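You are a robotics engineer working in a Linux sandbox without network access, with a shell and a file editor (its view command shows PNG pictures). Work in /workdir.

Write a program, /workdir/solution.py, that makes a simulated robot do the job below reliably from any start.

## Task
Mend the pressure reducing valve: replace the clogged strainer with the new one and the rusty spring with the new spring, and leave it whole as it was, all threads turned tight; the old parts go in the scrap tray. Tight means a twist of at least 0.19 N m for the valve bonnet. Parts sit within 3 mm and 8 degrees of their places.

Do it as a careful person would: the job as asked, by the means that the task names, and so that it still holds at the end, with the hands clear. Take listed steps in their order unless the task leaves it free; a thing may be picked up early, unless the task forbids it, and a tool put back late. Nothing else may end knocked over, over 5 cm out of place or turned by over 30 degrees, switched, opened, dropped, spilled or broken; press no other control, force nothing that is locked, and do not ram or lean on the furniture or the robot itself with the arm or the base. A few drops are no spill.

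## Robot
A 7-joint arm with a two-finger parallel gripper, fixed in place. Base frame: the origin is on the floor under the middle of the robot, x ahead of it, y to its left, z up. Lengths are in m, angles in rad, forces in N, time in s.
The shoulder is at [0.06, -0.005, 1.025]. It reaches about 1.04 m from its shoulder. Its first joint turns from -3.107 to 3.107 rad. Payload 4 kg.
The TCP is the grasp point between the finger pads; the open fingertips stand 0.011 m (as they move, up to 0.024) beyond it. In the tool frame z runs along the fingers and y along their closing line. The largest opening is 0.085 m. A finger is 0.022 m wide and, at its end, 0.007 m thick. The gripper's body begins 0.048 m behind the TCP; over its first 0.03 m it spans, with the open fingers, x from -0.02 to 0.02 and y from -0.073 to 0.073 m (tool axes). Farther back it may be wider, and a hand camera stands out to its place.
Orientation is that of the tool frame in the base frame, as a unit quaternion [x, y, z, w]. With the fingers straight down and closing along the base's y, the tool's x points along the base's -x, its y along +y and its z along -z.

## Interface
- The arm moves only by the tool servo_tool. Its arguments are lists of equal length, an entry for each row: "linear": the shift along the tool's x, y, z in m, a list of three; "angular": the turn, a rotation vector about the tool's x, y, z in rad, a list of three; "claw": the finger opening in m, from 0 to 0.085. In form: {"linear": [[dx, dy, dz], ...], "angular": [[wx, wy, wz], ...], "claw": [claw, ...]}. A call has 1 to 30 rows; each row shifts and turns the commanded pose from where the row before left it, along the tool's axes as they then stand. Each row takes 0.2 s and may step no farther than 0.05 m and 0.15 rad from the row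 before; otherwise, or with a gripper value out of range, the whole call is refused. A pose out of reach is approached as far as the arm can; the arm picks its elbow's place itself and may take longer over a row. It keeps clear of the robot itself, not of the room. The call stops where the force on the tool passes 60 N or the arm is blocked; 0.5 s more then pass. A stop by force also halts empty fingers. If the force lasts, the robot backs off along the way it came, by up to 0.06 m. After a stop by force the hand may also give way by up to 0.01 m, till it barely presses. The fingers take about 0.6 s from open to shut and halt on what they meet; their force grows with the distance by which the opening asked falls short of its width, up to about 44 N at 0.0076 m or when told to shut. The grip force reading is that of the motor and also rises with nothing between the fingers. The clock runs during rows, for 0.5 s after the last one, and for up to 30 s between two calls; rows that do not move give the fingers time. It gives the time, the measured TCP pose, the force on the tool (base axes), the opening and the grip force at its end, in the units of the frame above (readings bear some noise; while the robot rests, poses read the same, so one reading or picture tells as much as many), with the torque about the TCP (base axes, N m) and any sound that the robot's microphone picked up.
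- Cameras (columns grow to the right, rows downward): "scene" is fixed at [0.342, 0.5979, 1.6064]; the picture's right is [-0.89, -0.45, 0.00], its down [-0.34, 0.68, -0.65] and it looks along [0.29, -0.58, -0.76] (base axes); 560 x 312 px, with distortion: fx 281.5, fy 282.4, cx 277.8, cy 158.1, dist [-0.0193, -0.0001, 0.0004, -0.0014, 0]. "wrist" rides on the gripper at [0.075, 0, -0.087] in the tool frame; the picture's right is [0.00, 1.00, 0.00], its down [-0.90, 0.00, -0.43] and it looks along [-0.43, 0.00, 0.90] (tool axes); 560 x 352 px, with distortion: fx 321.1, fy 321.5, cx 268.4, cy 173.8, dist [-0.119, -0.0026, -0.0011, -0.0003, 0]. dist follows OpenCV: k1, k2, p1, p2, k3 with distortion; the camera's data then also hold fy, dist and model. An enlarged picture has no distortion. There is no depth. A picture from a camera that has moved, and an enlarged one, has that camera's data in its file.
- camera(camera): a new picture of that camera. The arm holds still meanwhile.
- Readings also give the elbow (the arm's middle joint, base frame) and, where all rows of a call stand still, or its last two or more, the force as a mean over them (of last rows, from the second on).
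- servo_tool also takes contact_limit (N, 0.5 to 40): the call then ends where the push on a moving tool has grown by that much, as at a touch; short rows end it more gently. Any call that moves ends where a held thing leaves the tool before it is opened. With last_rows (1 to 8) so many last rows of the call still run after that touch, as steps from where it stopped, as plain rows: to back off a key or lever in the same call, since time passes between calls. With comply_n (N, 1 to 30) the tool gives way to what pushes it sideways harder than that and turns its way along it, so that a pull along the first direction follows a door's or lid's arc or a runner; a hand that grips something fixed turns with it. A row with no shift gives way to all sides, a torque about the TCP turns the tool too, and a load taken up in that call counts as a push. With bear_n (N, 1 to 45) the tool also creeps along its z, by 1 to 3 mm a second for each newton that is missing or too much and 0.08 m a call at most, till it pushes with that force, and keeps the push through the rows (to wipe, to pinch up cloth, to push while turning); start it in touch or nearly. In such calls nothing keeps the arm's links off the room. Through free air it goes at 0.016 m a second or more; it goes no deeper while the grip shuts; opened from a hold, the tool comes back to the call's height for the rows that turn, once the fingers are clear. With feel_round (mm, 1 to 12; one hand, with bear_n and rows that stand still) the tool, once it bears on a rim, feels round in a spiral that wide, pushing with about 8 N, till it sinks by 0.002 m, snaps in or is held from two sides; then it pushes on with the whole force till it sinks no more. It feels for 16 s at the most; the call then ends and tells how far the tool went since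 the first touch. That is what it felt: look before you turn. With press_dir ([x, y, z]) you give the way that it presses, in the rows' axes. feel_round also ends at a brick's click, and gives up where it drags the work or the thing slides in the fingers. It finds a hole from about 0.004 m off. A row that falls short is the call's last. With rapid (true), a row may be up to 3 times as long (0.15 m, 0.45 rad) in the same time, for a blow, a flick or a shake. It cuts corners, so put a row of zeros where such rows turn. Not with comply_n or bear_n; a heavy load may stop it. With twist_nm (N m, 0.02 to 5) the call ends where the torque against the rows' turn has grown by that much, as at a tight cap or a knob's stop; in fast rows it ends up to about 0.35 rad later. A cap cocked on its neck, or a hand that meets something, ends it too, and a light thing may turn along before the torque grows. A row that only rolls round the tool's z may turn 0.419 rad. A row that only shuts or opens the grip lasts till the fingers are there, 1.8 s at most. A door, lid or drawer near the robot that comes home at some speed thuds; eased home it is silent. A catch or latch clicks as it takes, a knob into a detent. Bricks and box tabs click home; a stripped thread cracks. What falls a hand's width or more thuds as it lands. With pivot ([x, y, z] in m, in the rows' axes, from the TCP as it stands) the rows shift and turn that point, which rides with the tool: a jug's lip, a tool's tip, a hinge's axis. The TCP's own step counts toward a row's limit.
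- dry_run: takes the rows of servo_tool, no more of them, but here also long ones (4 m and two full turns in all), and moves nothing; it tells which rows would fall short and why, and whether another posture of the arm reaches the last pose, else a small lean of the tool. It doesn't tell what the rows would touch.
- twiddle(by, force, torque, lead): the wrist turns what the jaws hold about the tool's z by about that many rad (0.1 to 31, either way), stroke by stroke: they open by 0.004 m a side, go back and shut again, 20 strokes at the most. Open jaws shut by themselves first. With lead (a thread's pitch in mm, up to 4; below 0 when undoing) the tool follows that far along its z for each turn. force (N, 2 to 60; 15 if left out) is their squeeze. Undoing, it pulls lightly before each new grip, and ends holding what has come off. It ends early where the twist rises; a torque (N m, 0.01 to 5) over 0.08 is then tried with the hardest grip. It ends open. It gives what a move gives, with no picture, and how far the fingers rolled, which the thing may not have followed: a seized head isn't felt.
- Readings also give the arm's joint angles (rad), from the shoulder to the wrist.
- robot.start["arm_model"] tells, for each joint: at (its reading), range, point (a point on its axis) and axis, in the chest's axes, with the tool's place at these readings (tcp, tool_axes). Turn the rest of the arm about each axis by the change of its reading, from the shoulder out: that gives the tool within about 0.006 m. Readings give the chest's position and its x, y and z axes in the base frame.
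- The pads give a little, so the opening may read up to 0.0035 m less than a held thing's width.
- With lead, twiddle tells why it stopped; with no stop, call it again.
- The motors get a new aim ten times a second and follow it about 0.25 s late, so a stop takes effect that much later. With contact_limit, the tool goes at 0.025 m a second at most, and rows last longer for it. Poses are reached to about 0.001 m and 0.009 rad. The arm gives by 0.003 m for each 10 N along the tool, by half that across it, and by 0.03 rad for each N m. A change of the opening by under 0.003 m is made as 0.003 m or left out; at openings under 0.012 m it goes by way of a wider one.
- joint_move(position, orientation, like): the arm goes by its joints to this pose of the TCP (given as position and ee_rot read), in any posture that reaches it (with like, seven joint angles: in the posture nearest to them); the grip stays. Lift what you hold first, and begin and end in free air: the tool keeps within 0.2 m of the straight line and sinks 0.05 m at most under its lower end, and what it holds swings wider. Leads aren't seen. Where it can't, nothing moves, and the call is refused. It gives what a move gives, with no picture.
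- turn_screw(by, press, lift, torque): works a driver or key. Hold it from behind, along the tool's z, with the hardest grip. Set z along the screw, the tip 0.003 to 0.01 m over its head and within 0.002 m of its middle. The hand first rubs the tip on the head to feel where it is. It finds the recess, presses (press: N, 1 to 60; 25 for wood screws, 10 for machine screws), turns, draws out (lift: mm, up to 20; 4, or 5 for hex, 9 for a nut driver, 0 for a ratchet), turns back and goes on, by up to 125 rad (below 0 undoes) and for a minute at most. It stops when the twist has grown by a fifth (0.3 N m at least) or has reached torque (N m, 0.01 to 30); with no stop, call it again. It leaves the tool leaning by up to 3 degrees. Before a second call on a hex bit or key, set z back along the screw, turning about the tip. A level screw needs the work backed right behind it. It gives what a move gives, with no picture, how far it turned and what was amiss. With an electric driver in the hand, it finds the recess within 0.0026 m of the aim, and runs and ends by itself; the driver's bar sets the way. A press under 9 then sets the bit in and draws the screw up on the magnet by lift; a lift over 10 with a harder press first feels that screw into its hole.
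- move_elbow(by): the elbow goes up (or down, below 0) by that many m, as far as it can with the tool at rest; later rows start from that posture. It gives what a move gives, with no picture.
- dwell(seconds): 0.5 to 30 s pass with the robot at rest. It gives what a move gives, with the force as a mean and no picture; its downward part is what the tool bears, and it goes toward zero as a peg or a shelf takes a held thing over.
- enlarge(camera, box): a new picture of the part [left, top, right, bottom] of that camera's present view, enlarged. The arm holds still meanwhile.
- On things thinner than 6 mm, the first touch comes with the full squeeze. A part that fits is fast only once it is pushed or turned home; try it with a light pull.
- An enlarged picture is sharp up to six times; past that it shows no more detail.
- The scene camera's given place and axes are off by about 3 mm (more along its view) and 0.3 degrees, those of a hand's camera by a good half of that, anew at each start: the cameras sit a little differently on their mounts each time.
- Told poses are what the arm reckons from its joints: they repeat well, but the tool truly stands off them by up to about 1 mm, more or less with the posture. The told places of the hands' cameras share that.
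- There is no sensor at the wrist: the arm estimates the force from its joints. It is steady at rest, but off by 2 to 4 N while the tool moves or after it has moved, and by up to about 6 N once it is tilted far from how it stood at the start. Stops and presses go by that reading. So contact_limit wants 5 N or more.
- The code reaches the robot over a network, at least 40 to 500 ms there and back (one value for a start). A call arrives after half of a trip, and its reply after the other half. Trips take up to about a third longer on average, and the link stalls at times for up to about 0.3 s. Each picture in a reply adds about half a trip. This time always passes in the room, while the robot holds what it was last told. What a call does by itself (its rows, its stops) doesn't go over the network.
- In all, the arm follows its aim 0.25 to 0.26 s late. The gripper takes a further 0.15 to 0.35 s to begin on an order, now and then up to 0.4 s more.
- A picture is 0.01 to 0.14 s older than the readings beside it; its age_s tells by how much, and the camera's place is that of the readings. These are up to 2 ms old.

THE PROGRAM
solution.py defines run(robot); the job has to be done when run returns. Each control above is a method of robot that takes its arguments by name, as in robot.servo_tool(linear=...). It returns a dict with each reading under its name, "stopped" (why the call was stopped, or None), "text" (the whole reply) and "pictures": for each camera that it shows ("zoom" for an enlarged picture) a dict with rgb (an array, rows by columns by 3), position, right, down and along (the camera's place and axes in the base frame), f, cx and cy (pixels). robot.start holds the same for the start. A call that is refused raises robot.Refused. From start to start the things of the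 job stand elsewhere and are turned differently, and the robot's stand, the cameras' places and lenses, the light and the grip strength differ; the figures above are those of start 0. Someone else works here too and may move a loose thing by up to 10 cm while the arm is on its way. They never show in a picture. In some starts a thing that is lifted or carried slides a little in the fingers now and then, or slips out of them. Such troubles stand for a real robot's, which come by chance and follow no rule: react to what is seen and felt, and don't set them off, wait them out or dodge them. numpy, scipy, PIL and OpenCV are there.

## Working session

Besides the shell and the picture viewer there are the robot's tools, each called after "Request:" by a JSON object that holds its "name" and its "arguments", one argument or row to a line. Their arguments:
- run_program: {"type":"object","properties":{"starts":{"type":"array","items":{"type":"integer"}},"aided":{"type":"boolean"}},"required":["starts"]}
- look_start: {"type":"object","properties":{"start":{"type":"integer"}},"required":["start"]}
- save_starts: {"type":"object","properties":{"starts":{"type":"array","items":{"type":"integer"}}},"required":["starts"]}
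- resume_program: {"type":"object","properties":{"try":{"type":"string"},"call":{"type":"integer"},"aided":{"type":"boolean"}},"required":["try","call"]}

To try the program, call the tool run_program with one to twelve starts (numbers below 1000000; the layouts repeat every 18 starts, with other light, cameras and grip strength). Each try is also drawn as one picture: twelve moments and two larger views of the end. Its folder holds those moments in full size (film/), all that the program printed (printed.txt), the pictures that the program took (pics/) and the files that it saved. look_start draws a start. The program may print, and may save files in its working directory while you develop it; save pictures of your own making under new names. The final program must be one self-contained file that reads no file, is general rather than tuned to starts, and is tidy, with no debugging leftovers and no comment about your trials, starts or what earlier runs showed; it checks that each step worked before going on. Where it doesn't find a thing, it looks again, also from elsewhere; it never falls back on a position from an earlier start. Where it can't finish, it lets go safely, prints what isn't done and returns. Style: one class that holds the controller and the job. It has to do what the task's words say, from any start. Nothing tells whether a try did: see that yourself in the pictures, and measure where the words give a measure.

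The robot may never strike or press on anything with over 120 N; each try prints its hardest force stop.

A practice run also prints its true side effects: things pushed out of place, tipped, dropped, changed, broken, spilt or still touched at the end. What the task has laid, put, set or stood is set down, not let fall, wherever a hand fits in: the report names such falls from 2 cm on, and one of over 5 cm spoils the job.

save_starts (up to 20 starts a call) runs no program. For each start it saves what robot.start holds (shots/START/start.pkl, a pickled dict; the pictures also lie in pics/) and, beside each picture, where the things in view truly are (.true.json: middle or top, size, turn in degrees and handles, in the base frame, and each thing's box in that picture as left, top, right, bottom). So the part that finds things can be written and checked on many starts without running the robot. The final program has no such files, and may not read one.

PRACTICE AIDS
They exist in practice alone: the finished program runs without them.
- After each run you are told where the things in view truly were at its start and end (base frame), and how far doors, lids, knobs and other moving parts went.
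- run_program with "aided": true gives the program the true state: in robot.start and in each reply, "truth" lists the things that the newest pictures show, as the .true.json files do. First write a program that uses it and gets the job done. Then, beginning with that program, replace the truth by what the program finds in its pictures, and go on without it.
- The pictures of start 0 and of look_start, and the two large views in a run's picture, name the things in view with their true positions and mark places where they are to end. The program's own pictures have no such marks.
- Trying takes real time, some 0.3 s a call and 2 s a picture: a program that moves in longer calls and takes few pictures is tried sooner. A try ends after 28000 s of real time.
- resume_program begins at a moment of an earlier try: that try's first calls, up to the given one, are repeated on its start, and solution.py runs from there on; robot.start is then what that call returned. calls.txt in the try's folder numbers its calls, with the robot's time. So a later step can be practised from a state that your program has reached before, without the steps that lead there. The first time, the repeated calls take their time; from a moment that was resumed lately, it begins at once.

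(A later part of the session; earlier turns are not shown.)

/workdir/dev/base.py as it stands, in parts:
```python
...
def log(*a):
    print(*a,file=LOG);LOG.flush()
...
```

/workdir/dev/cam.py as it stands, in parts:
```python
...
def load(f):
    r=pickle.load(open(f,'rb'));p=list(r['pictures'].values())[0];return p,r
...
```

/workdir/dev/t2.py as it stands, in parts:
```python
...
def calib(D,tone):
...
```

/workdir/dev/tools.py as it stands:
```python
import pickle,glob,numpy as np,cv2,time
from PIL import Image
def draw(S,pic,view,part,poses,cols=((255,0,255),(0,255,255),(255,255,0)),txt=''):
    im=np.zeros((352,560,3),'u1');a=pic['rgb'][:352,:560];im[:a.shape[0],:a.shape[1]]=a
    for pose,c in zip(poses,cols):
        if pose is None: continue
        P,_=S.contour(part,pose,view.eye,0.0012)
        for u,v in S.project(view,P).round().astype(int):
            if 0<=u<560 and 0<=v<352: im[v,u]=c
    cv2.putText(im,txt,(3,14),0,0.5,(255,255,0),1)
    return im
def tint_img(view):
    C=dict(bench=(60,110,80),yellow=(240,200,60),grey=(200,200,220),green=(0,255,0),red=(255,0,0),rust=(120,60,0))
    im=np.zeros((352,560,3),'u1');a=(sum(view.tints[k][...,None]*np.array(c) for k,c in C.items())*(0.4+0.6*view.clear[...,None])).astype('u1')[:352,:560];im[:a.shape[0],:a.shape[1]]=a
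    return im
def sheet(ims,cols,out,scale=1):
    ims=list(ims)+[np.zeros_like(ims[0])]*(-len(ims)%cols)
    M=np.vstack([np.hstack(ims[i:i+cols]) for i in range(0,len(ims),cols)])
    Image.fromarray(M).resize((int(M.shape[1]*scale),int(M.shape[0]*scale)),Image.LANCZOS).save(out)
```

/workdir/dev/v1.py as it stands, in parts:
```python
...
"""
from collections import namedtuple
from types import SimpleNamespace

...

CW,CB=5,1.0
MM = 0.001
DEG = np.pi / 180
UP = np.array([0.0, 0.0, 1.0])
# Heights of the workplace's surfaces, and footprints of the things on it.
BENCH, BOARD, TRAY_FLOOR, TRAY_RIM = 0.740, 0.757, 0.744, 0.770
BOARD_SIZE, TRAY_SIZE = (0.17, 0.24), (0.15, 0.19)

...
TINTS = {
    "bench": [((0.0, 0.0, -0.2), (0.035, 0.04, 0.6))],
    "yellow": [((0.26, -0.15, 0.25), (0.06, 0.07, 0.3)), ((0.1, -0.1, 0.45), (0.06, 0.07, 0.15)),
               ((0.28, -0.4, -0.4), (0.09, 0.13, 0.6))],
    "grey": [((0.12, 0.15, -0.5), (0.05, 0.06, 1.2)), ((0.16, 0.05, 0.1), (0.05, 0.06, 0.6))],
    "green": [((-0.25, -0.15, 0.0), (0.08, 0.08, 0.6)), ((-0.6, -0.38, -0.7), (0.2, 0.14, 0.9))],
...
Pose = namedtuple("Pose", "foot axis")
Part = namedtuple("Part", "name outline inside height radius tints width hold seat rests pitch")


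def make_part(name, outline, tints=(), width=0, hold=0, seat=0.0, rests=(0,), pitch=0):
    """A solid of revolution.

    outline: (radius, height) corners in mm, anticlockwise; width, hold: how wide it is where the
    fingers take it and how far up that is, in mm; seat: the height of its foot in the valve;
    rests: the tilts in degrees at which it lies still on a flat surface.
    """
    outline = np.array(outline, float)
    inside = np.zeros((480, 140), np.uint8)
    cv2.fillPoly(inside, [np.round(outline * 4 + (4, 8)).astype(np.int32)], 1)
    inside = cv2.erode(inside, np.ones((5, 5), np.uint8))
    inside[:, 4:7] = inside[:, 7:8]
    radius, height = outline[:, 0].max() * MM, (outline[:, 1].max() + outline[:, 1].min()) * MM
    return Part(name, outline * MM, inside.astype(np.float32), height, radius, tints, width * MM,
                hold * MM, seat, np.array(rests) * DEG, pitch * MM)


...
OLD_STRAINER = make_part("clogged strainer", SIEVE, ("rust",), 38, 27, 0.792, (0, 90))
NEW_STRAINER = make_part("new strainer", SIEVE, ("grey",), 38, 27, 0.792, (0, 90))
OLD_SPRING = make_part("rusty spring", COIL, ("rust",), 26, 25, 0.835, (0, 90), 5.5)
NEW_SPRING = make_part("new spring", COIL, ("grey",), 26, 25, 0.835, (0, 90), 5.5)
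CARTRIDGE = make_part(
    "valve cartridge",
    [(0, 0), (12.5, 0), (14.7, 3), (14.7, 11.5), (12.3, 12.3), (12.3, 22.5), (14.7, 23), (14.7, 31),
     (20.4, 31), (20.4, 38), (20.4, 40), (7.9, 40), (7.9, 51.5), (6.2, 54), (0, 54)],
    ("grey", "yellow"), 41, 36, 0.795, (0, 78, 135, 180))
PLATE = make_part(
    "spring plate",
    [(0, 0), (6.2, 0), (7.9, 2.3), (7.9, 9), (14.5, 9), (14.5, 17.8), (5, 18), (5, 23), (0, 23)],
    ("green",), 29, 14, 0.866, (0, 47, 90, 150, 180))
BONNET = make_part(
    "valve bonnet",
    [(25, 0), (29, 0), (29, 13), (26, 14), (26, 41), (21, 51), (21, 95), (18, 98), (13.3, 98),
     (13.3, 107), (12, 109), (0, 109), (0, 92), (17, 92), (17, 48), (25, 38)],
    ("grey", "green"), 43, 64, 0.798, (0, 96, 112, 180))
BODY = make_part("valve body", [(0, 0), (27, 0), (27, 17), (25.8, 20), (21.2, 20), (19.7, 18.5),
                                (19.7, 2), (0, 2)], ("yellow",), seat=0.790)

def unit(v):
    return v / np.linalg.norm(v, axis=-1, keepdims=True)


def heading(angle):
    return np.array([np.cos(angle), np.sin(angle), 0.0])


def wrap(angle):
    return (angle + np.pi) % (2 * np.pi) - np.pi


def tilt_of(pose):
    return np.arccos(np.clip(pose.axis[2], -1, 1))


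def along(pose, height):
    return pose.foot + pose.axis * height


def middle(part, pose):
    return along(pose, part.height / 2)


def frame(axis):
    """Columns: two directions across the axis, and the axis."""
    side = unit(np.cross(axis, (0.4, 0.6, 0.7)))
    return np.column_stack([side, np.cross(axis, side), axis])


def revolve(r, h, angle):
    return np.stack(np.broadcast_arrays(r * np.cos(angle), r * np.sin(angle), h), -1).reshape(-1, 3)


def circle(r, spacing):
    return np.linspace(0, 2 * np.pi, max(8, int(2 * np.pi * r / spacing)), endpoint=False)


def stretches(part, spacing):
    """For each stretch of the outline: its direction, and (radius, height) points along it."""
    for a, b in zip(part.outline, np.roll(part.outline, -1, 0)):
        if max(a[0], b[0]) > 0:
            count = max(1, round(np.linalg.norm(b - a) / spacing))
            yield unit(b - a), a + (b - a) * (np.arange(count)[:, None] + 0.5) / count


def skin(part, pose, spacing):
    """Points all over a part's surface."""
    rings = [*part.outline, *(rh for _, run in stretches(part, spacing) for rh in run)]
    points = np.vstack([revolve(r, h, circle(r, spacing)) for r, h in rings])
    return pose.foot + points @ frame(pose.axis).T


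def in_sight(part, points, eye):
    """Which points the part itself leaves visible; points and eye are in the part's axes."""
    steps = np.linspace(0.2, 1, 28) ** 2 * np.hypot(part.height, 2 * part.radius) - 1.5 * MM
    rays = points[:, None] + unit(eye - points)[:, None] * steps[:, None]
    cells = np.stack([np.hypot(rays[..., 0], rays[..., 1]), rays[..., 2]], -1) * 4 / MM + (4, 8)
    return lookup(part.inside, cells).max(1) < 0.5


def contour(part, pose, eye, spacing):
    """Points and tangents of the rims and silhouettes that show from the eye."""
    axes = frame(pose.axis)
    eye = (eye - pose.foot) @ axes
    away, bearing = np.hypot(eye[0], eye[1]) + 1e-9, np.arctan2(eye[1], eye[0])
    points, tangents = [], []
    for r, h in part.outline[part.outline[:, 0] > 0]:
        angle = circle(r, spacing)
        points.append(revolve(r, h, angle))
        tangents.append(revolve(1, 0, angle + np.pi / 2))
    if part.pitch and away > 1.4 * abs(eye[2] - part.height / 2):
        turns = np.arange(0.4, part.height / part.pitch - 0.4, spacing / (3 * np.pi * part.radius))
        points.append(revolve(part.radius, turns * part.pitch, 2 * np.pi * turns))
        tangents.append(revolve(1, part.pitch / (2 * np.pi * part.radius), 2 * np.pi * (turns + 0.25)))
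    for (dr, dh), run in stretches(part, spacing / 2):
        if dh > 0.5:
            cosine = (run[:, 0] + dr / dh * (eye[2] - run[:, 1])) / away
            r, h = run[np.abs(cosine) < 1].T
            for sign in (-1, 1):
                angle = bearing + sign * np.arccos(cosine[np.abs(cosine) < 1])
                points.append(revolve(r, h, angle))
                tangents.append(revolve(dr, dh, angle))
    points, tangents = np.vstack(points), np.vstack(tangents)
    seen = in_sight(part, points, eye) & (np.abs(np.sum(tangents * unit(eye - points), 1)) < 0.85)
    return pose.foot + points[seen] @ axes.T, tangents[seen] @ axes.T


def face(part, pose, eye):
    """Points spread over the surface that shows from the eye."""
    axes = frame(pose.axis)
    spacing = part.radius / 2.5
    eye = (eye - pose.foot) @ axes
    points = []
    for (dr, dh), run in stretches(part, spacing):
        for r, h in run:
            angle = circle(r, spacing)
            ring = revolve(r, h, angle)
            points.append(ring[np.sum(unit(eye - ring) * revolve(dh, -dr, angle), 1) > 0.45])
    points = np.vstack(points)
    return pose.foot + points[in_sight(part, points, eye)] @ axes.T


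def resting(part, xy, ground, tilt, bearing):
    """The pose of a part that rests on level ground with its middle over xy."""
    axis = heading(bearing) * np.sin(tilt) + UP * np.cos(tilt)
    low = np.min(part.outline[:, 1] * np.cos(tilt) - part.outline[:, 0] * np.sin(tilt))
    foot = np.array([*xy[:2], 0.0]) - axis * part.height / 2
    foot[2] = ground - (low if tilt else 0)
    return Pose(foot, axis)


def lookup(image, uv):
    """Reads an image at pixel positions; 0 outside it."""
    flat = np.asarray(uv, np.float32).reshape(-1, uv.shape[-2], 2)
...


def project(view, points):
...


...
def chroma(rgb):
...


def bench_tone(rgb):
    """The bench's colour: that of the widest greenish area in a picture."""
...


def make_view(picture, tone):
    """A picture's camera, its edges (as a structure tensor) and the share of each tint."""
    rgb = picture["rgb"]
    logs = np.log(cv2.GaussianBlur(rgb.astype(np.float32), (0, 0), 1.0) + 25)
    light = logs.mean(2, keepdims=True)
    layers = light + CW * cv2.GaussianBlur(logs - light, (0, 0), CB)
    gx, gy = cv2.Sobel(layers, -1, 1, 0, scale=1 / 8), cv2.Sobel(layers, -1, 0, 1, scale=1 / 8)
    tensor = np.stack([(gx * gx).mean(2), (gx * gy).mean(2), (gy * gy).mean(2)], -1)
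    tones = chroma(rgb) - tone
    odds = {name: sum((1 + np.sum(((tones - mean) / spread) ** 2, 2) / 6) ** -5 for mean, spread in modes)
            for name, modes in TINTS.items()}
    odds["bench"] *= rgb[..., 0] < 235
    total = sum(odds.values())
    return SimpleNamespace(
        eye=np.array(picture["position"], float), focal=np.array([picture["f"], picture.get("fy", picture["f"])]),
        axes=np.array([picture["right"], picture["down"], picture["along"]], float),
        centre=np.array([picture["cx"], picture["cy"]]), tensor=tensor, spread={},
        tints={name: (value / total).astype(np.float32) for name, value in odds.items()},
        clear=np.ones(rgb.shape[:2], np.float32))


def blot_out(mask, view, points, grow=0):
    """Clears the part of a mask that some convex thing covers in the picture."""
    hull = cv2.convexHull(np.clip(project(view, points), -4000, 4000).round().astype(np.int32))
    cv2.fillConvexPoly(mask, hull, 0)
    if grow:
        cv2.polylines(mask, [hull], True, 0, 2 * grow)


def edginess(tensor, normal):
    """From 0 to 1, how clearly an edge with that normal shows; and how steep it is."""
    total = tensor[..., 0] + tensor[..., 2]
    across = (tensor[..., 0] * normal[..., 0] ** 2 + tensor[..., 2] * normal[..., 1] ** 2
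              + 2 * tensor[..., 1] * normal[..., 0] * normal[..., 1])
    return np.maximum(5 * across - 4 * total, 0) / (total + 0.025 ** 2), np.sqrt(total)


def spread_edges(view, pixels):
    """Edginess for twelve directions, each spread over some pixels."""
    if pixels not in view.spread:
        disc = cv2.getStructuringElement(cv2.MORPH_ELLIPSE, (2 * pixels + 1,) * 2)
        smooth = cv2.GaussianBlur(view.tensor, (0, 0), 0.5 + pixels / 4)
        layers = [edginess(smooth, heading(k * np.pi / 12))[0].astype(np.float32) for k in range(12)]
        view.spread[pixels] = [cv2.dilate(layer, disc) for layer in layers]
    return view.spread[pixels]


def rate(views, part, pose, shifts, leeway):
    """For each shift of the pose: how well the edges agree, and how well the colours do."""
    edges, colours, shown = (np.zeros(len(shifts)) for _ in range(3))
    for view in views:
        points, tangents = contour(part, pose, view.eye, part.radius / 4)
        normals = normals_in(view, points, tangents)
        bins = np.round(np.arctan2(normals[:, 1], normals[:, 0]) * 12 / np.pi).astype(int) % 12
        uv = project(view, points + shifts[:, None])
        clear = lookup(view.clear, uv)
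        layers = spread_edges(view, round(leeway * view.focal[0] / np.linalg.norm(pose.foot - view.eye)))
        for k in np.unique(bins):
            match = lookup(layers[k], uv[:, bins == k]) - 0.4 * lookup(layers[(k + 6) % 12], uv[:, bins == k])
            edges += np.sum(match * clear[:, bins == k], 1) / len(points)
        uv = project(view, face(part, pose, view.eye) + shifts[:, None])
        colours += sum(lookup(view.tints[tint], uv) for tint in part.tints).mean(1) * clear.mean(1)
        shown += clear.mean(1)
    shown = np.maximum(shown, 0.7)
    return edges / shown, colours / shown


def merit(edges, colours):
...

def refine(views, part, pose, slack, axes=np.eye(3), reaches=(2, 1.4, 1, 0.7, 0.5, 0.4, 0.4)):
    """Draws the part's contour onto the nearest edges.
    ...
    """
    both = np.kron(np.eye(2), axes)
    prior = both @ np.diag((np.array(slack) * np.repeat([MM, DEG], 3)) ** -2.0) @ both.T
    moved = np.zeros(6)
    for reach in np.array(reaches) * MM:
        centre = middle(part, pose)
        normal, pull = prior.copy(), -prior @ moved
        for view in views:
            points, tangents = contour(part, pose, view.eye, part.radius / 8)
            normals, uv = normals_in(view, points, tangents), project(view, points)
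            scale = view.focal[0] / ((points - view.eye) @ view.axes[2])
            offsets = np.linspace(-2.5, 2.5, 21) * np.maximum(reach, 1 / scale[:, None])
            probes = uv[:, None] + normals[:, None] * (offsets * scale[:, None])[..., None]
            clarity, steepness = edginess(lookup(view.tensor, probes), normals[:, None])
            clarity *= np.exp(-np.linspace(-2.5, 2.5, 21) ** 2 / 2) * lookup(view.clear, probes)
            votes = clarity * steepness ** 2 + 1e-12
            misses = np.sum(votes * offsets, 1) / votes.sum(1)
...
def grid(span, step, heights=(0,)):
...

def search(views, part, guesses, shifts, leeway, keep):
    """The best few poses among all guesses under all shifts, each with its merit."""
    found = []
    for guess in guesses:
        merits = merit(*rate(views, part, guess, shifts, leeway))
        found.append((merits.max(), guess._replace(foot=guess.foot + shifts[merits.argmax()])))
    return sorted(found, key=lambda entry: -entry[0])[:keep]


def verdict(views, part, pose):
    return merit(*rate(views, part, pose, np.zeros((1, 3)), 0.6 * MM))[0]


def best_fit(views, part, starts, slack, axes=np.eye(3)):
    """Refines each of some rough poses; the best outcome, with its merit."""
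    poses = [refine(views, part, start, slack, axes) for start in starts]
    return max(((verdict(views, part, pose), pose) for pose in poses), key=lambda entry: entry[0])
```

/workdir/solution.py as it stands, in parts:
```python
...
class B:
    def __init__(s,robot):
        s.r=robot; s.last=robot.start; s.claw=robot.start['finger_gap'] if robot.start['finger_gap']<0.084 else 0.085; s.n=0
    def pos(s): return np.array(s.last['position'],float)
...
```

View /workdir/dev/a.png

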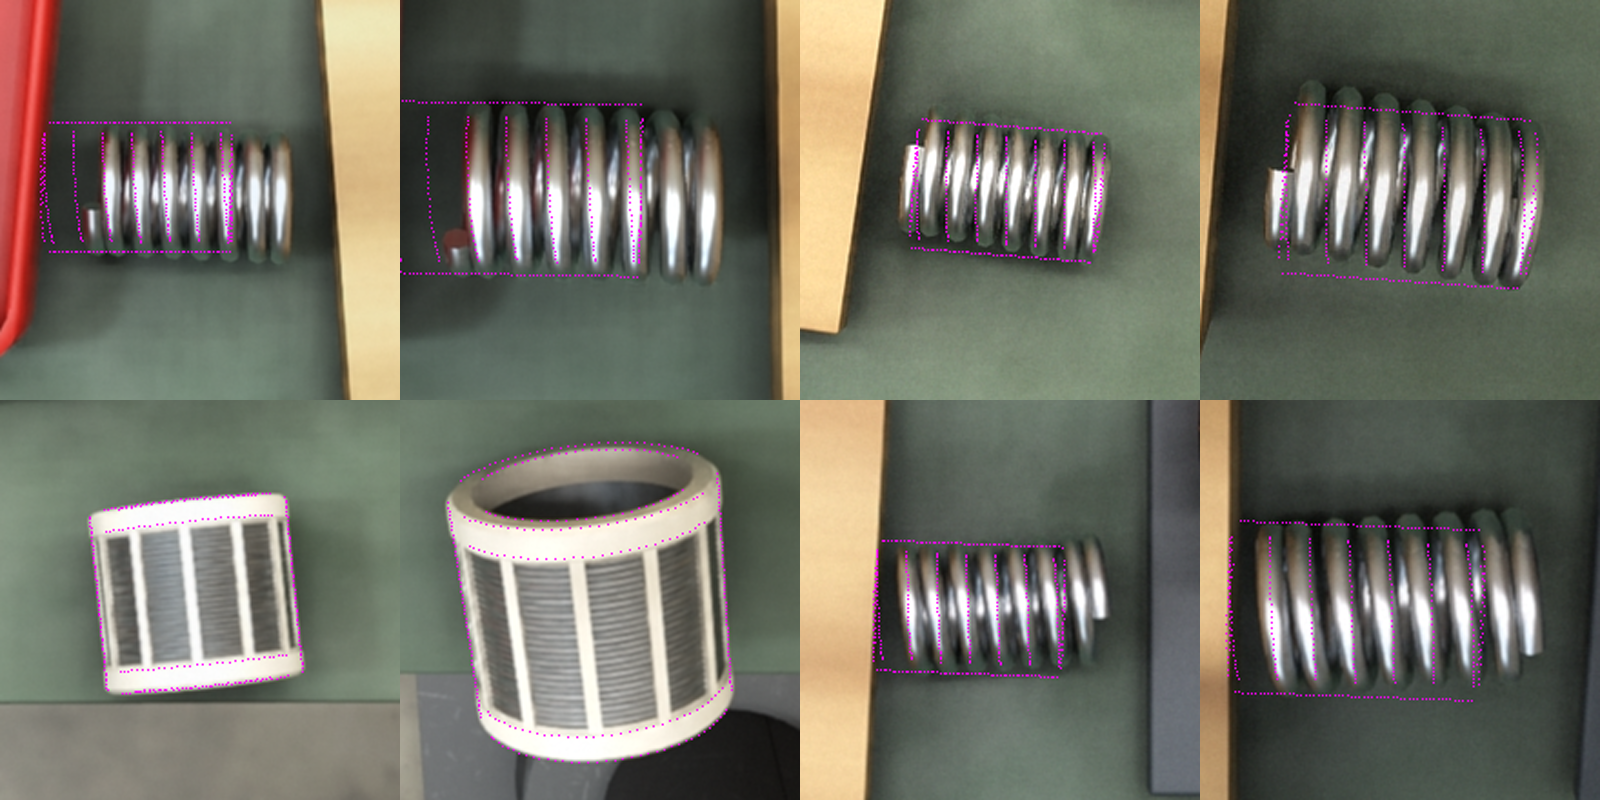

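```bash
cd /workdir/dev; python3 - <<'E'
s=open('v1.py').read()
a=s.index('def contour(');b=s.index('def face(')
s=s[:a]+'''def outline_curves(part, eye, spacing):
    """The rims of a solid, and its silhouettes for an eye given in its own axes."""
    away, bearing = np.hypot(eye[0], eye[1]) + 1e-9, np.arctan2(eye[1], eye[0])
    for r, h in part.outline[part.outline[:, 0] > 0]:
        angle = circle(r, spacing)
        yield revolve(r, h, angle), revolve(1, 0, angle + np.pi / 2)
    for (dr, dh), run in stretches(part, spacing / 2):
        if dh > 0.5:
            cosine = (run[:, 0] + dr / dh * (eye[2] - run[:, 1])) / away
            r, h = run[np.abs(cosine) < 1].T
            for sign in (-1, 1):
                angle = bearing + sign * np.arccos(cosine[np.abs(cosine) < 1])
                yield revolve(r, h, angle), revolve(dr, dh, angle)


def coil_curves(part, spacing):
    """The two edges of a spring's wire."""
    turns = np.arange(0.1, part.height / part.pitch - 0.1, spacing / (2 * np.pi * part.radius))
    for angle in (2 * np.pi * turns, 2 * np.pi * turns + np.pi):
        yield (revolve(part.radius, turns * part.pitch, angle),
               revolve(1, part.pitch / (2 * np.pi * part.radius), angle + np.pi / 2))


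def contour(part, pose, eye, spacing):
    """Points and tangents of the edges that show from the eye; from the side, a spring shows as coils."""
    axes = frame(pose.axis)
    eye = (eye - pose.foot) @ axes
    coils = part.pitch and np.hypot(eye[0], eye[1]) > 1.4 * abs(eye[2] - part.height / 2)
    curves = coil_curves(part, spacing) if coils else outline_curves(part, eye, spacing)
    points, tangents = map(np.vstack, zip(*curves))
    seen = in_sight(part, points, eye) & (np.abs(np.sum(tangents * unit(eye - points), 1)) < 0.9)
    if coils:
        seen &= np.sum(points[:, :2] * (eye - points)[:, :2], 1) > 0
    return pose.foot + points[seen] @ axes.T, tangents[seen] @ axes.T


'''+s[b:]
open('v1.py','w').write(s)
E
python3 t3.py 5
```

```text
1/ new spring o [ 3.8 -5.8] 0.54 [ 0.06  1.   -0.  ] -3.0
1/ new spring h [-1.3  2.3] 0.5 [ 0.01  1.   -0.  ] -3.0
1/ new spring both [-0.7  2.5] 0.55 [0.02 1.   0.  ] -3.0
3/ new spring o [-2.   0.5] 0.54 [0.29 0.96 0.  ] -10.0
3/ new spring h [-3.3  3.8] 0.54 [0.33 0.95 0.  ] -10.0
3/ new spring both [-2.8  3.6] 0.56 [0.3  0.95 0.01] -10.0
4/ new strainer o [ 0.4 -0.3] 0.87 [0.99 0.1  0.  ] -84.0
4/ new strainer h [ 0.7 -0.3] 0.83 [ 1.    0.1  -0.01] -84.0
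4/ new strainer both [ 0.5 -0.3] 0.85 [ 1.   0.1 -0. ] -84.0
15 new spring o [1.7 6.1] 0.6 [-0.06  1.   -0.  ] 4.0
15 new spring h [-1.9  5.3] 0.65 [-0.08  1.   -0.01] 4.0
15 new spring both [-1.5  5.5] 0.65 [-0.07  1.   -0.01] 4.0
('new spring', 'o') [-0.7  -0.09  0.9 ] [0.53 0.29 0.01] min 0.88
('new spring', 'h') [-0.08 -0.11  0.78] [0.54 0.49 0.02] min 0.75
('new spring', 'both') [-0.49 -0.1   0.83] [0.46 0.35 0.02] min 0.81
('new strainer', 'o') [0.   0.   0.93] [0.   0.   0.01] min 0.91
('new strainer', 'h') [ 0.48 -0.11  0.74] [0.29 0.35 0.04] min 0.69
('new strainer', 'both') [ 0.21 -0.06  0.83] [0.12 0.18 0.02] min 0.8
```

```bash
cd /workdir/dev; cat > t4.py <<'E'
from tools import *
import v1 as S
from v1 import *
from t2 import calib
ims=[]
for f in ['../runs/019_start15/data.pkl','../runs/018_start1/data.pkl','../runs/018_start3/data.pkl']:
    D=pickle.load(open(f,'rb'))['pics'];tone=bench_tone(D[0]['pic']['rgb']);off,ev,res=calib(D,tone);part=NEW_SPRING
    ds=[d for d in D if d['tag'] in('over '+part.name,'hover '+part.name)]
    t={t['name']:t for t in ds[0]['truth']}[part.name];V=[make_view(d['pic'],tone) for d in ds]
    for v in V: v.eye=v.eye+off@v.axes
    p=resting(part,np.array(t['centre']),BENCH,np.pi/2,np.radians(t['yaw']+90))
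    sh=np.arange(-9,10,3)[:,None]*MM*p.axis
    e,c=rate(V,part,p,sh,.0015);print(e.round(2),c.round(2))
    L=spread_edges(V[1],5)
    ims+=[draw(S,ds[1]['pic'],V[1],part,[p])[65:285,150:410],tint_img(V[1])[65:285,150:410],(np.dstack([L[0],L[6],L[6]*0])*255).astype('u1')[65:285,150:410]]
sheet(ims,3,'a.png',1.4)
E
python3 t4.py
```

```text
[0.71 0.71 0.75 0.78 0.79 0.78 0.75] [0.76 0.71 0.85 0.85 0.84 0.88 0.6 ]
[0.79 0.78 0.78 0.8  0.78 0.75 0.76] [0.78 0.85 0.72 0.82 0.83 0.67 0.88]
[0.6  0.67 0.72 0.78 0.75 0.73 0.74] [0.61 0.77 0.85 0.82 0.85 0.73 0.81]
```

View /workdir/dev/a.png

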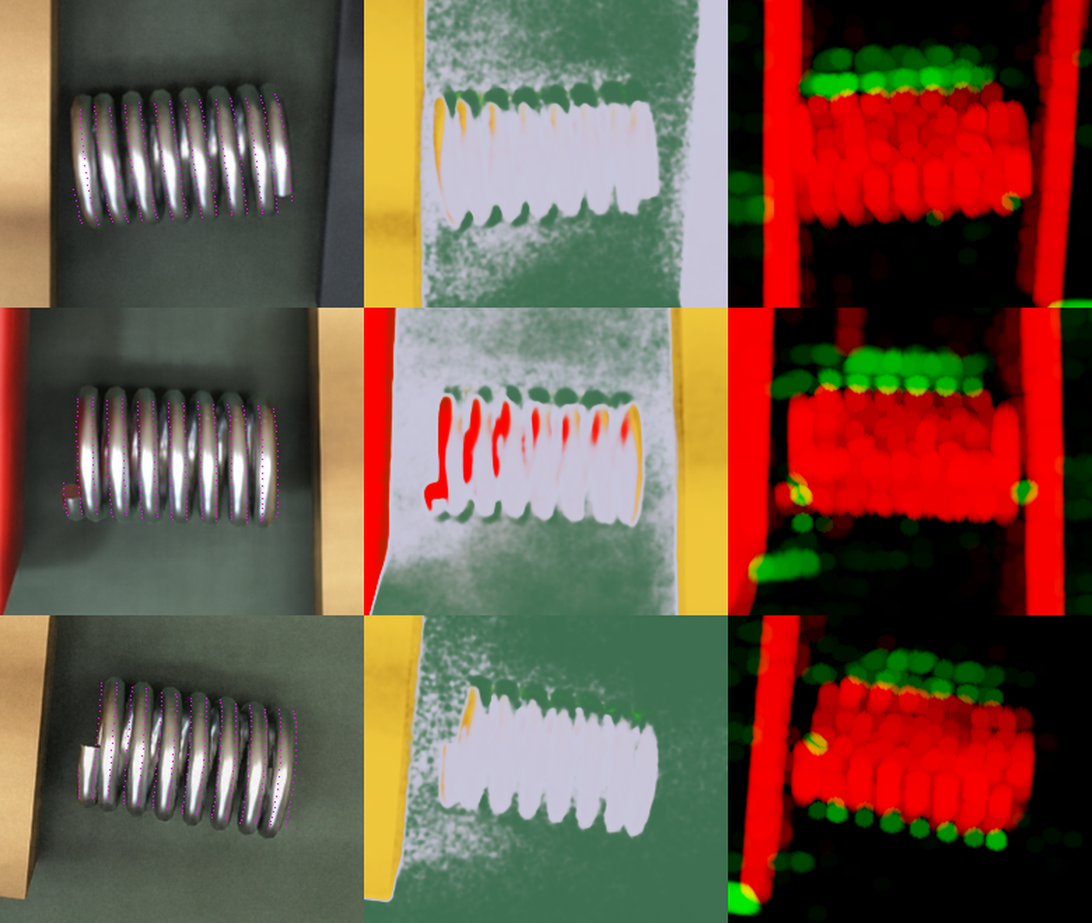

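```bash
cd /workdir/dev; python3 - <<'E'
s=open('v1.py').read()
a=s.index('def make_view(');b=s.index('def blot_out(')
s=s[:a]+'''def disc(radius):
    return cv2.getStructuringElement(cv2.MORPH_ELLIPSE, (2 * round(radius) + 1,) * 2)


def make_view(picture, tone, distance):
    """A picture's camera, its edges (as a structure tensor) and the share of each tint."""
    rgb, scale = picture["rgb"], picture["f"] / distance
    logs = np.log(cv2.GaussianBlur(rgb.astype(np.float32), (0, 0), 1.0) + 25)
    light = logs.mean(2)
    layers = light[..., None] + 5 * cv2.GaussianBlur(logs - light[..., None], (0, 0), 1.0)
    gx, gy = cv2.Sobel(layers, -1, 1, 0, scale=1 / 8), cv2.Sobel(layers, -1, 0, 1, scale=1 / 8)
    tensor = np.stack([(gx * gx).mean(2), (gx * gy).mean(2), (gy * gy).mean(2)], -1)
    tones = chroma(rgb) - tone
    odds = {name: sum((1 + np.sum(((tones - mean) / spread) ** 2, 2) / 6) ** -5 for mean, spread in modes)
            for name, modes in TINTS.items()}
    odds["bench"] *= rgb[..., 0] < 235
    total = sum(odds.values())
    tints = {name: (value / total).astype(np.float32) for name, value in odds.items()}
    ridges = cv2.morphologyEx(light, cv2.MORPH_TOPHAT, disc(7 * MM * scale)) ** 2
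    tints["shiny"] = cv2.morphologyEx(tints["grey"] * ridges / (ridges + 0.15 ** 2), cv2.MORPH_CLOSE,
                                      disc(3 * MM * scale))
    return SimpleNamespace(
        eye=np.array(picture["position"], float),
        axes=np.array([picture["right"], picture["down"], picture["along"]], float),
        focal=np.array([picture["f"], picture.get("fy", picture["f"])]),
        centre=np.array([picture["cx"], picture["cy"]]), scale=scale, tensor=tensor, spread={},
        tints={name: cv2.GaussianBlur(share, (0, 0), MM * scale) for name, share in tints.items()},
        clear=np.ones(rgb.shape[:2], np.float32))


'''+s[b:]
s=s.replace("CW,CB=5,1.0\n","").replace('COIL, ("grey",)','COIL, ("shiny",)')
s=s.replace('''        disc = cv2.getStructuringElement(cv2.MORPH_ELLIPSE, (2 * pixels + 1,) * 2)
''','').replace("cv2.dilate(layer, disc)","cv2.dilate(layer, disc(pixels))").replace("round(leeway * view.focal[0] / np.linalg.norm(pose.foot - view.eye))","round(leeway * view.scale)").replace("spacing = part.radius / 2.5","spacing = part.radius / 3")
open('v1.py','w').write(s)
for f in ('t2.py','t3.py','t4.py'):
    t=open(f).read().replace("make_view(d['pic'],tone)","make_view(d['pic'],tone,d['pic']['position'][2]-(0.88 if 'bonnet' in d['tag'] else 0.75))");open(f,'w').write(t)
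t=open('t4.py').read().replace("tint_img(V[1])[65:285,150:410]","(np.dstack([V[1].tints['shiny']]*3)*255).astype('u1')[65:285,150:410]");open('t4.py','w').write(t)
E
python3 t4.py; python3 t3.py 5
```

```text
[0.71 0.71 0.75 0.78 0.79 0.78 0.75] [0.69 0.74 0.8  0.83 0.8  0.75 0.67]
[0.79 0.78 0.78 0.8  0.78 0.75 0.76] [0.7  0.78 0.83 0.85 0.8  0.74 0.67]
[0.6  0.67 0.72 0.78 0.75 0.73 0.74] [0.6  0.68 0.74 0.8  0.79 0.73 0.67]
1/ new spring o [ 2.1 -0. ] 0.56 [ 0.04  1.   -0.  ] -3.0
1/ new spring h [-0.4 -0.2] 0.71 [ 0.02  1.   -0.  ] -3.0
1/ new spring both [ 0.1 -0.1] 0.67 [0.03 1.   0.  ] -3.0
3/ new spring o [-2.   0.2] 0.49 [-0.04  1.    0.  ] -10.0
3/ new spring h [-3.7  1.3] 0.52 [0.34 0.94 0.01] -10.0
3/ new spring both [-4.8 -0.3] 0.46 [-0.05  1.    0.01] -10.0
4/ new strainer o [ 0.4 -0.3] 0.87 [0.99 0.1  0.  ] -84.0
4/ new strainer h [ 0.7 -0.3] 0.83 [ 1.    0.1  -0.01] -84.0
4/ new strainer both [ 0.5 -0.3] 0.85 [ 1.   0.1 -0. ] -84.0
15 new spring o [3.5 3.7] 0.5 [-0.07  1.    0.  ] 4.0
15 new spring h [1.2 0.2] 0.69 [-0.06  1.   -0.  ] 4.0
15 new spring both [2.5 0.5] 0.62 [-0.06  1.   -0.  ] 4.0
('new spring', 'o') [-0.69 -0.09  0.76] [0.52 0.3  0.03] min 0.72
('new spring', 'h') [-0.06 -0.11  0.74] [0.54 0.49 0.02] min 0.71
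('new spring', 'both') [-0.49 -0.1   0.74] [0.5  0.35 0.02] min 0.69
('new strainer', 'o') [0.   0.   0.92] [0.   0.   0.01] min 0.91
('new strainer', 'h') [ 0.49 -0.11  0.72] [0.29 0.35 0.04] min 0.67
('new strainer', 'both') [ 0.21 -0.06  0.82] [0.12 0.18 0.02] min 0.79
```

```bash
cd /workdir/dev; python3 - <<'E'
s=open('v1.py').read()
s=s.replace("def contour(part, pose, eye, spacing):","def contour(part, pose, eye, spacing, coils=False):").replace("    coils = part.pitch and np","    coils = coils and part.pitch and np").replace("part.radius / 4)\n        normals","part.radius / 4, coils=True)\n        normals")
open('v1.py','w').write(s)
E
python3 t3.py 5 | head -12
```

```text
1/ new spring o [-1.8 -0.7] 0.62 [0.05 1.   0.  ] -3.0
1/ new spring h [ 1.5 -0.8] 0.68 [ 0.06  1.   -0.  ] -3.0
1/ new spring both [ 0.8 -0.3] 0.62 [0.14 0.99 0.02] -3.0
3/ new spring o [-3.   2.2] 0.6 [0.17 0.99 0.  ] -10.0
3/ new spring h [0.1 0. ] 0.68 [0.22 0.98 0.  ] -10.0
3/ new spring both [-2.3  2. ] 0.61 [0.13 0.99 0.  ] -10.0
4/ new strainer o [ 0.4 -0.3] 0.87 [0.99 0.1  0.  ] -84.0
4/ new strainer h [ 0.7 -0.3] 0.83 [ 1.    0.1  -0.01] -84.0
4/ new strainer both [ 0.5 -0.3] 0.85 [ 1.   0.1 -0. ] -84.0
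15 new spring o [-1.4  1. ] 0.54 [-0.08  1.    0.  ] 4.0
15 new spring h [2.  1.3] 0.65 [-0.09  1.    0.  ] 4.0
15 new spring both [-0.2  1.3] 0.6 [-0.05  1.    0.  ] 4.0
```

```bash
cd /workdir/dev; cat >> v1.py <<'E'


def block(x, y, z, spacing=1e3):
    """Points through a box given by its bounds in mm; just its corners unless a spacing is given."""
    ticks = [np.linspace(low, high, int(np.ceil(abs(high - low) / spacing)) + 1) for low, high in (x, y, z)]
    return np.stack(np.meshgrid(*ticks), -1).reshape(-1, 3) * MM


def tip_length(gap):
    """How far the fingertips stand beyond the TCP at an opening."""
    return np.sqrt(0.0571 ** 2 - (gap / 2 - 0.005) ** 2) - 0.0326


def finger_blocks(gap):
    """The fingers and their links as boxes: x, y and z bounds in mm in the tool frame."""
    half, tip = gap / 2 / MM, tip_length(gap) / MM
    boxes = [((-11, 11), (half, half + 7), (-20, tip)), ((-11, 11), (half, half + 14), (-20, tip - 6.5)),
             ((-19, 19), (half + 4, half + 26), (-48, tip - 36)), ((-19, 19), (5, 70), (-80, -46))]
    return boxes + [(x, (-y[1], -y[0]), z) for x, y, z in boxes]


# The rest of the hand in the tool frame: palm, cable box, camera, wrist module and wrist.
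HAND_BLOCKS = [((-37, 37), (-42, 42), (-145, -75)), ((-58, -35), (-20, 20), (-120, -83)),
               ((60, 98), (-15, 15), (-115, -80)), ((30, 77), (-47, 47), (-165, -138)),
               ((-48, 48), (-48, 48), (-330, -145))]

# The valve's stand about the valve's axis, from the bench up: x toward its front, y along its pipes.
STAND_BLOCKS = [((-70, 70), (-110, 110), (0, 8)), ((-20, 20), (-100, 100), (0, 59)),
                ((-27, 27), (70, 90), (0, 62)), ((-27, 27), (-90, -70), (0, 62)),
                ((-30, 30), (-30, 30), (0, 56)), ((30, 56), (-20, 20), (0, 60))]
E
cat > t5.py <<'E'
from tools import *
import v1 as S
from v1 import *
from t2 import calib
D=pickle.load(open('../runs/018_start3/data.pkl','rb'))['pics'];tone=bench_tone(D[0]['pic']['rgb']);off,ev,res=calib(D,tone)
def boxes(im,v,B,R,t,c):
    for b in B:
        P=project(v,block(*b)@R.T+t).clip(-3000,3000).round().astype(int)
        for i in range(8):
            for k in (1,2,4):
                if not i&k: cv2.line(im,tuple(P[i]),tuple(P[i|k]),c,1)
ims=[]
for i in (14,11,12,3,7):
    d=D[i];v=make_view(d['pic'],tone,0.3);v.eye=v.eye+off@v.axes;im=d['pic']['rgb'].copy()
    if i in(3,7): boxes(im,v,finger_blocks(d['gap'])+HAND_BLOCKS[:1],Rotation.from_quat(d['rot']).as_matrix(),d['pos'],(255,255,0))
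    boxes(im,v,STAND_BLOCKS,np.diag([-1,-1,1]),[.614,-.11,BENCH],(255,0,255));ims.append(im)
r=pickle.load(open('../runs/009_start2/h_body.pkl','rb'));p=r['pictures']['zoom'];v=make_view(p,tone,.17)
im=draw(S,p,v,BODY,[refine([v],BODY,Pose(np.array([.565,-.16,.79]),UP),(9,9,.1,.1,.1,.1))])[:350].copy();boxes(im,v,STAND_BLOCKS,np.diag([-1,-1,1]),[.565,-.16,BENCH],(0,255,255));ims.append(im)
sheet(ims,3,'a.png')
E
python3 t5.py
```

```text
(no output)
```

View /workdir/dev/a.png

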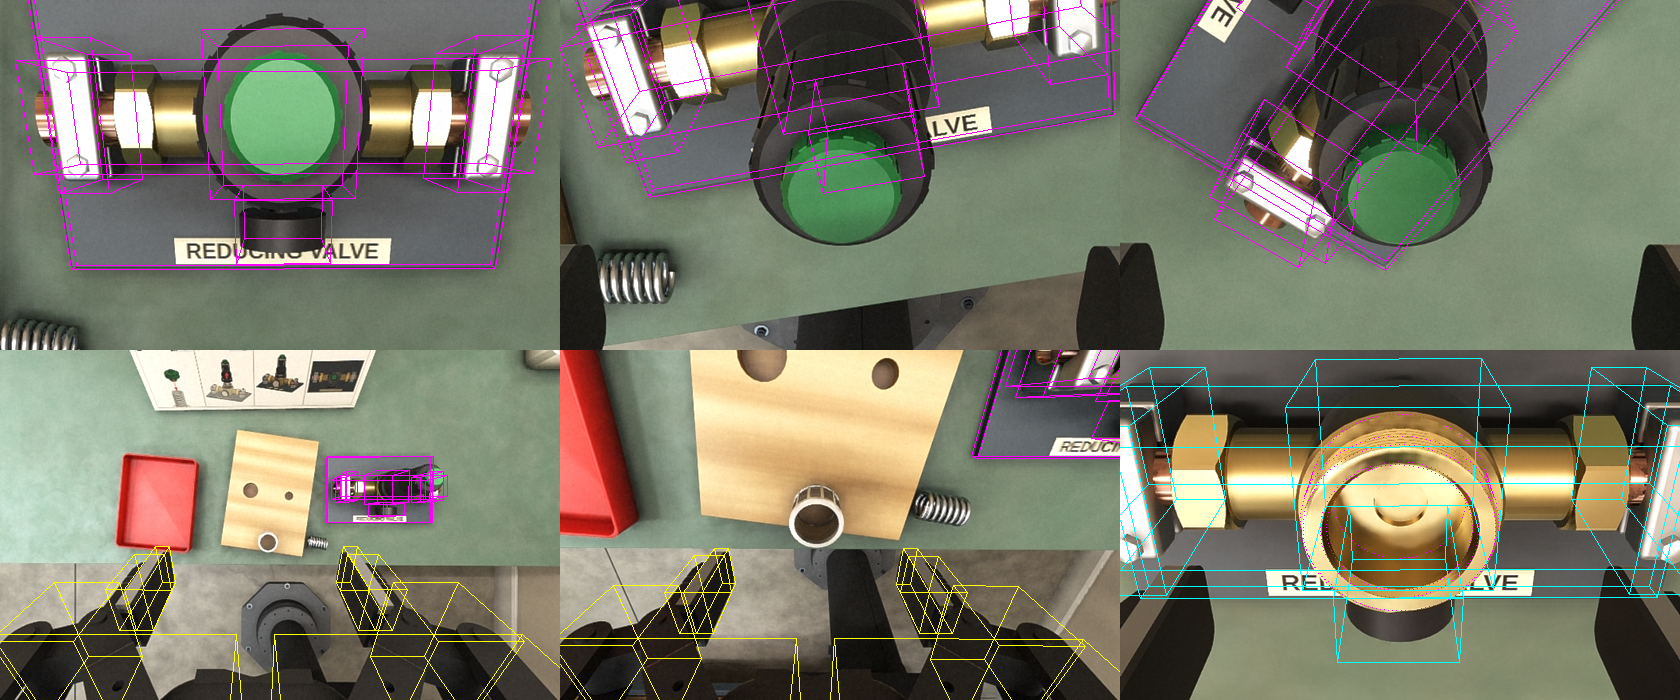

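```bash
cd /workdir/dev; python3 - <<'E'
s=open('v1.py').read()
# hidden-below level for seated parts
s=s.replace('''        points, tangents = contour(part, pose, view.eye, part.radius / 4, coils=True)
''','''        points, tangents = contour(part, pose, view, part.radius / 4, coils=True)
''').replace("contour(part, pose, view.eye, part.radius / 8)","contour(part, pose, view, part.radius / 8)").replace("face(part, pose, view.eye)","face(part, pose, view)")
s=s.replace("def contour(part, pose, eye, spacing, coils=False):","def contour(part, pose, view, spacing, coils=False):").replace("def face(part, pose, eye):","def face(part, pose, view):").replace("    eye = (eye - pose.foot) @ axes\n","    eye = (view.eye - pose.foot) @ axes\n")
s=s.replace("    seen = in_sight(part, points, eye) & (np.abs(np.sum(tangents * unit(eye - points), 1)) < 0.9)\n","    seen = in_sight(part, points, eye) & (np.abs(np.sum(tangents * unit(eye - points), 1)) < 0.9)\n    seen &= points[:, 2] >= view.sunk\n")
s=s.replace("points[in_sight(part, points, eye)] @ axes.T","points[in_sight(part, points, eye) & (points[:, 2] >= view.sunk)] @ axes.T")
s=s.replace("tensor=tensor, spread={},","tensor=tensor, spread={}, sunk=0.0,")
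s=s.replace('''    """A picture's camera, its edges (as a structure tensor) and the share of each tint."""
''','''    """A picture's camera, its edges (as a structure tensor) and the share of each tint.

    clear marks the pixels that nothing known hides; sunk is how much of a part's foot is hidden.
    """
''')
open('v1.py','w').write(s)
t=open('tools.py').read().replace("S.contour(part,pose,view.eye,0.0012)","S.contour(part,pose,view,0.0012)");open('tools.py','w').write(t)
E
cat > v2.py <<'E'

SHOULDER = np.array([0.06, -0.005, 1.025])
HAND_LENGTH, ARM_SPAN = 0.31, (0.27, 0.715)
WRIST_TURN = 2.7
CAMERA_LEAN = 25.5 * DEG
OPEN = 0.085
THREAD_PITCH, THREAD_TURNS = 2 * MM, 4.0
WHOLE = [NEW_STRAINER, CARTRIDGE, NEW_SPRING, PLATE, BONNET]
SCRAP = [OLD_SPRING, OLD_STRAINER]

# Merits from which a part counts as plainly seen, and as seen at all.
PLAIN, FAINT = 0.55, 0.38

# The map of the bench: its corner, its cells' size and their number along x and y.
MAP_CORNER, CELL, MAP_SHAPE = np.array([0.2, -0.85]), 2 * MM, (440, 800)
MAP_XY = MAP_CORNER + np.stack(np.indices(MAP_SHAPE), -1) * CELL
MAP_LEVELS = {"bench": (BENCH,), "yellow": (BENCH, BOARD), "red": (BENCH, TRAY_RIM), "grey": (STAND,),
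              "green": (BOARD,), "rust": (BOARD,), "shiny": (BOARD,)}

# The hand with its closing line level: the camera stands out toward the heading; the fingers
# point straight down at lean 0, and more and more toward the heading as the lean grows.
Stance = namedtuple("Stance", "position heading lean")
Slab = namedtuple("Slab", "centre angle size")


def tool_axes(stance):
    return Rotation.from_euler("ZYX", [stance.heading, -stance.lean, np.pi]).as_matrix()


def bearing_of(point):
    return np.arctan2(point[1] - SHOULDER[1], point[0] - SHOULDER[0])


def turn_of(stance):
    """How far the wrist is turned from the middle of its range."""
    return wrap(stance.heading - bearing_of(stance.position))


def raised(stance, by):
    return stance._replace(position=stance.position + UP * by)


def within_reach(stance):
    span = np.linalg.norm(stance.position - tool_axes(stance)[:, 2] * HAND_LENGTH - SHOULDER)
    return ARM_SPAN[0] < span < ARM_SPAN[1] and abs(turn_of(stance)) <= WRIST_TURN


def between(start, end, step, turn_step):
    """The stances on the straight way from one to another, without the wrist passing its stop."""
    first, last = (bearing_of(stance.position) + turn_of(stance) for stance in (start, end))
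    shift, turn, lean = end.position - start.position, last - first, end.lean - start.lean
    count = int(max(np.linalg.norm(shift) / step, np.hypot(turn, lean) / turn_step)) + 1
    return [Stance(start.position + shift * t, first + turn * t, start.lean + lean * t)
            for t in np.arange(1, count + 1) / count]


def shell(boxes, spacing):
    """Points over the faces of some boxes."""
    clouds = [block(*box, spacing) for box in boxes]
    return np.vstack([c[np.any((c == c.min(0)) | (c == c.max(0)), 1)] for c in clouds])


HAND_SHELL = shell(HAND_BLOCKS, 8)


def cells_of(points):
    cells = np.round((points[..., :2] - MAP_CORNER) / CELL).astype(int)
    return tuple(np.moveaxis(np.clip(cells, 0, np.array(MAP_SHAPE) - 1), -1, 0))


def headroom(relief, stance, points):
    """The least height above the relief of some points that ride with the hand."""
    world = stance.position + points @ tool_axes(stance).T
    return np.min(world[:, 2] - relief[cells_of(world)])


def grown(mask, by):
    return cv2.dilate(mask.astype(np.uint8), disc(by / CELL)) > 0


def slab_axes(slab):
    return Rotation.from_rotvec(UP * slab.angle).as_matrix()


def inset(slab, xy):
    """How far inside a rectangle some places lie."""
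    return np.min(np.array(slab.size) / 2 - np.abs((xy - slab.centre) @ slab_axes(slab)[:2, :2]), -1)


def fit_slab(evidence, size):
    """The rectangle of that size that the evidence fills best, or None."""
    def contrast(centres, angle, band):
        total = 0
        for sign in (-1, 1):
            x, y = np.array(size) / 2 / MM + sign * band
            rim = block((-x, x), (-y, y), (0, 0), 10)
            rim = rim[np.any((rim == rim.max(0))[:, :2] | (rim == rim.min(0))[:, :2], 1)]
            xy = centres[:, None] + (rim @ slab_axes(Slab(None, angle, size)).T)[:, :2]
            total = total - sign * lookup(evidence, (xy - MAP_CORNER)[..., ::-1] / CELL).mean(1)
        return total.max(), angle, centres[total.argmax()]

    width = round(min(size) / CELL)
    centres = MAP_XY[::5, ::5][cv2.blur(evidence, (width, width))[::5, ::5] > 0.4]
    if not len(centres):
        return None
    _, angle, centre = max((contrast(centres, a * DEG, 12) for a in range(0, 180, 10)), key=first)
    for span, turn, band in ((12 * MM, 2 * DEG, 5), (3 * MM, 0.5 * DEG, 2)):
        centres = centre + grid(span, span / 4)[:, :2]
        _, angle, centre = max((contrast(centres, angle + k * turn, band) for k in range(-4, 5)), key=first)
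    return Slab(centre, angle, size) if contrast(centre[None], angle, 10)[0] > 0.35 else None


def first(entry):
    return entry[0]


def is_symmetric(part):
    return part.outline[:, 0].min() > 0 and part.rests[-1] <= np.pi / 2


def flipped(part, pose):
    return Pose(along(pose, part.height), -pose.axis)


def guesses_at(part, xy, ground, tilts):
    """Poses of a part on the ground, for some tilts and all headings."""
    poses = []
    for tilt in tilts:
        count = max(1, round(np.sin(tilt) * max(24, part.height / (2.5 * MM))))
        level = is_symmetric(part) and np.isclose(tilt, np.pi / 2)
        poses += [resting(part, xy, ground, tilt, 2 * np.pi * k / count) for k in range(count // (1 + level))]
    return poses


def pitch_in_hand(pose):
    """The lean at which the hand holds a part upright; pose is in the tool frame."""
    return np.arctan2(pose.axis[0], -pose.axis[2])


def next_rest(part, pitch, any_way_up):
    """The tilt at which to set down a part that is held at some pitch, and the lean that gives it."""
    choices = [(rest, wrap(pitch - sign * rest)) for rest in part.rests for sign in (1, -1)]
    choices = [(rest, lean) for rest, lean in choices if -21 * DEG < lean < 68 * DEG]
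    if any_way_up:
        choices.sort(key=lambda choice: abs(choice[1]))
    lean = np.clip(pitch, -20 * DEG, 65 * DEG)
    return choices[0] if choices else (abs(pitch - lean), lean)


class ValveMender:
    """Drives the arm through the repair. A step that goes wrong raises RuntimeError; the job then
    takes stock of where everything is and goes on from there."""

    def __init__(self, robot):
        self.robot = robot
        self.read(robot.start)
        self.claw = OPEN
        self.lens = robot.start["pictures"]["wrist"]
        self.mounts = []
        self.sync(self.lens)
        self.lens_offset = np.zeros(3)
        self.tone = None
        self.maps = {name: np.zeros(MAP_SHAPE, np.float32) for name in MAP_LEVELS}
        self.overview = []
        self.board = self.tray = self.stand = self.valve = None
        self.stack = [OLD_STRAINER, CARTRIDGE, OLD_SPRING, PLATE, BONNET]
        self.loose = {NEW_STRAINER: None, NEW_SPRING: None}
        self.held = self.in_hand = self.hand_reference = None
        self.tight = False
        self.abandoned = []

    # Moving

    def read(self, reply):
        self.reply = reply
        self.position = np.array(reply["position"], float)
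        self.axes = Rotation.from_quat(reply["ee_rot"]).as_matrix()
        self.fresh = True

    def sync(self, picture):
        """Takes the hand's pose from a picture's camera data, which are steadier than the readings."""
        camera = np.column_stack([picture[key] for key in ("right", "down", "along", "position")])
        if self.fresh:
            self.mounts.append(self.axes.T @ (camera - np.outer(self.position, (0, 0, 0, 1))))
        self.fresh = False
        self.mount = np.mean(self.mounts, 0)
        self.axes = Rotation.from_matrix(camera[:, :3] @ self.mount[:, :3].T).as_matrix()
        self.position = camera[:, 3] - self.axes @ self.mount[:, 3]

    def stance(self):
        side = self.axes[:, 1]
        return Stance(self.position, np.arctan2(side[0], -side[1]), np.arctan2(self.axes[2, 0], -self.axes[2, 2]))

    def rows(self, stances):
        position, axes = self.position, self.axes
        linear, angular = [], []
        for stance in stances:
            linear.append(((stance.position - position) @ axes).tolist())
            angular.append(Rotation.from_matrix(axes.T @ tool_axes(stance)).as_rotvec().tolist())
            position, axes = stance.position, tool_axes(stance)
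        return {"linear": linear, "angular": angular, "claw": [float(self.claw)] * len(stances)}

    def servo(self, **rows):
        """One call of the arm; tells whether it ran to its end, and raises if the held part is gone."""
        self.read(self.robot.servo_tool(**rows))
        part = self.held
        if part and self.reply["finger_gap"] < part.width * 0.6:
            self.held, self.loose[part] = None, None
            raise RuntimeError(f"the {part.name} slipped out of the fingers")
        return not self.reply["stopped"]

    def move(self, target, step=0.04, **guard):
        """Goes straight to a stance; tells whether nothing stopped the hand."""
        stances = between(self.stance(), target, step, 0.13)
        return all(self.servo(**self.rows(stances[k:k + 30]), **guard) for k in range(0, len(stances), 30))

    def roll(self, angle, lead=0.0, step=0.4, **guard):
        """Turns clockwise about the tool's axis, following a thread; gives the angle it turned."""
        before, count = turn_of(self.stance()), int(abs(angle) / step) + 1
        self.servo(linear=[[0, 0, lead * angle / count / (2 * np.pi)]] * count,
                   angular=[[0, 0, angle / count]] * count, claw=[self.claw] * count, **guard)
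        return before - turn_of(self.stance())

    def grip(self, opening):
        self.claw = float(min(opening, OPEN))
        self.servo(linear=[[0, 0, 0]], angular=[[0, 0, 0]], claw=[self.claw])

    def arrived(self, target):
        turn = Rotation.from_matrix(self.axes.T @ tool_axes(target)).magnitude()
        return np.linalg.norm(self.position - target.position) < 6 * MM and turn < 3 * DEG

    def riders(self):
        """Points on the hand and on what it holds, in the tool frame."""
        if self.held:
            return np.vstack([HAND_SHELL, shell(finger_blocks(self.held.width), 4),
                              skin(self.held, self.in_hand, 4 * MM)])
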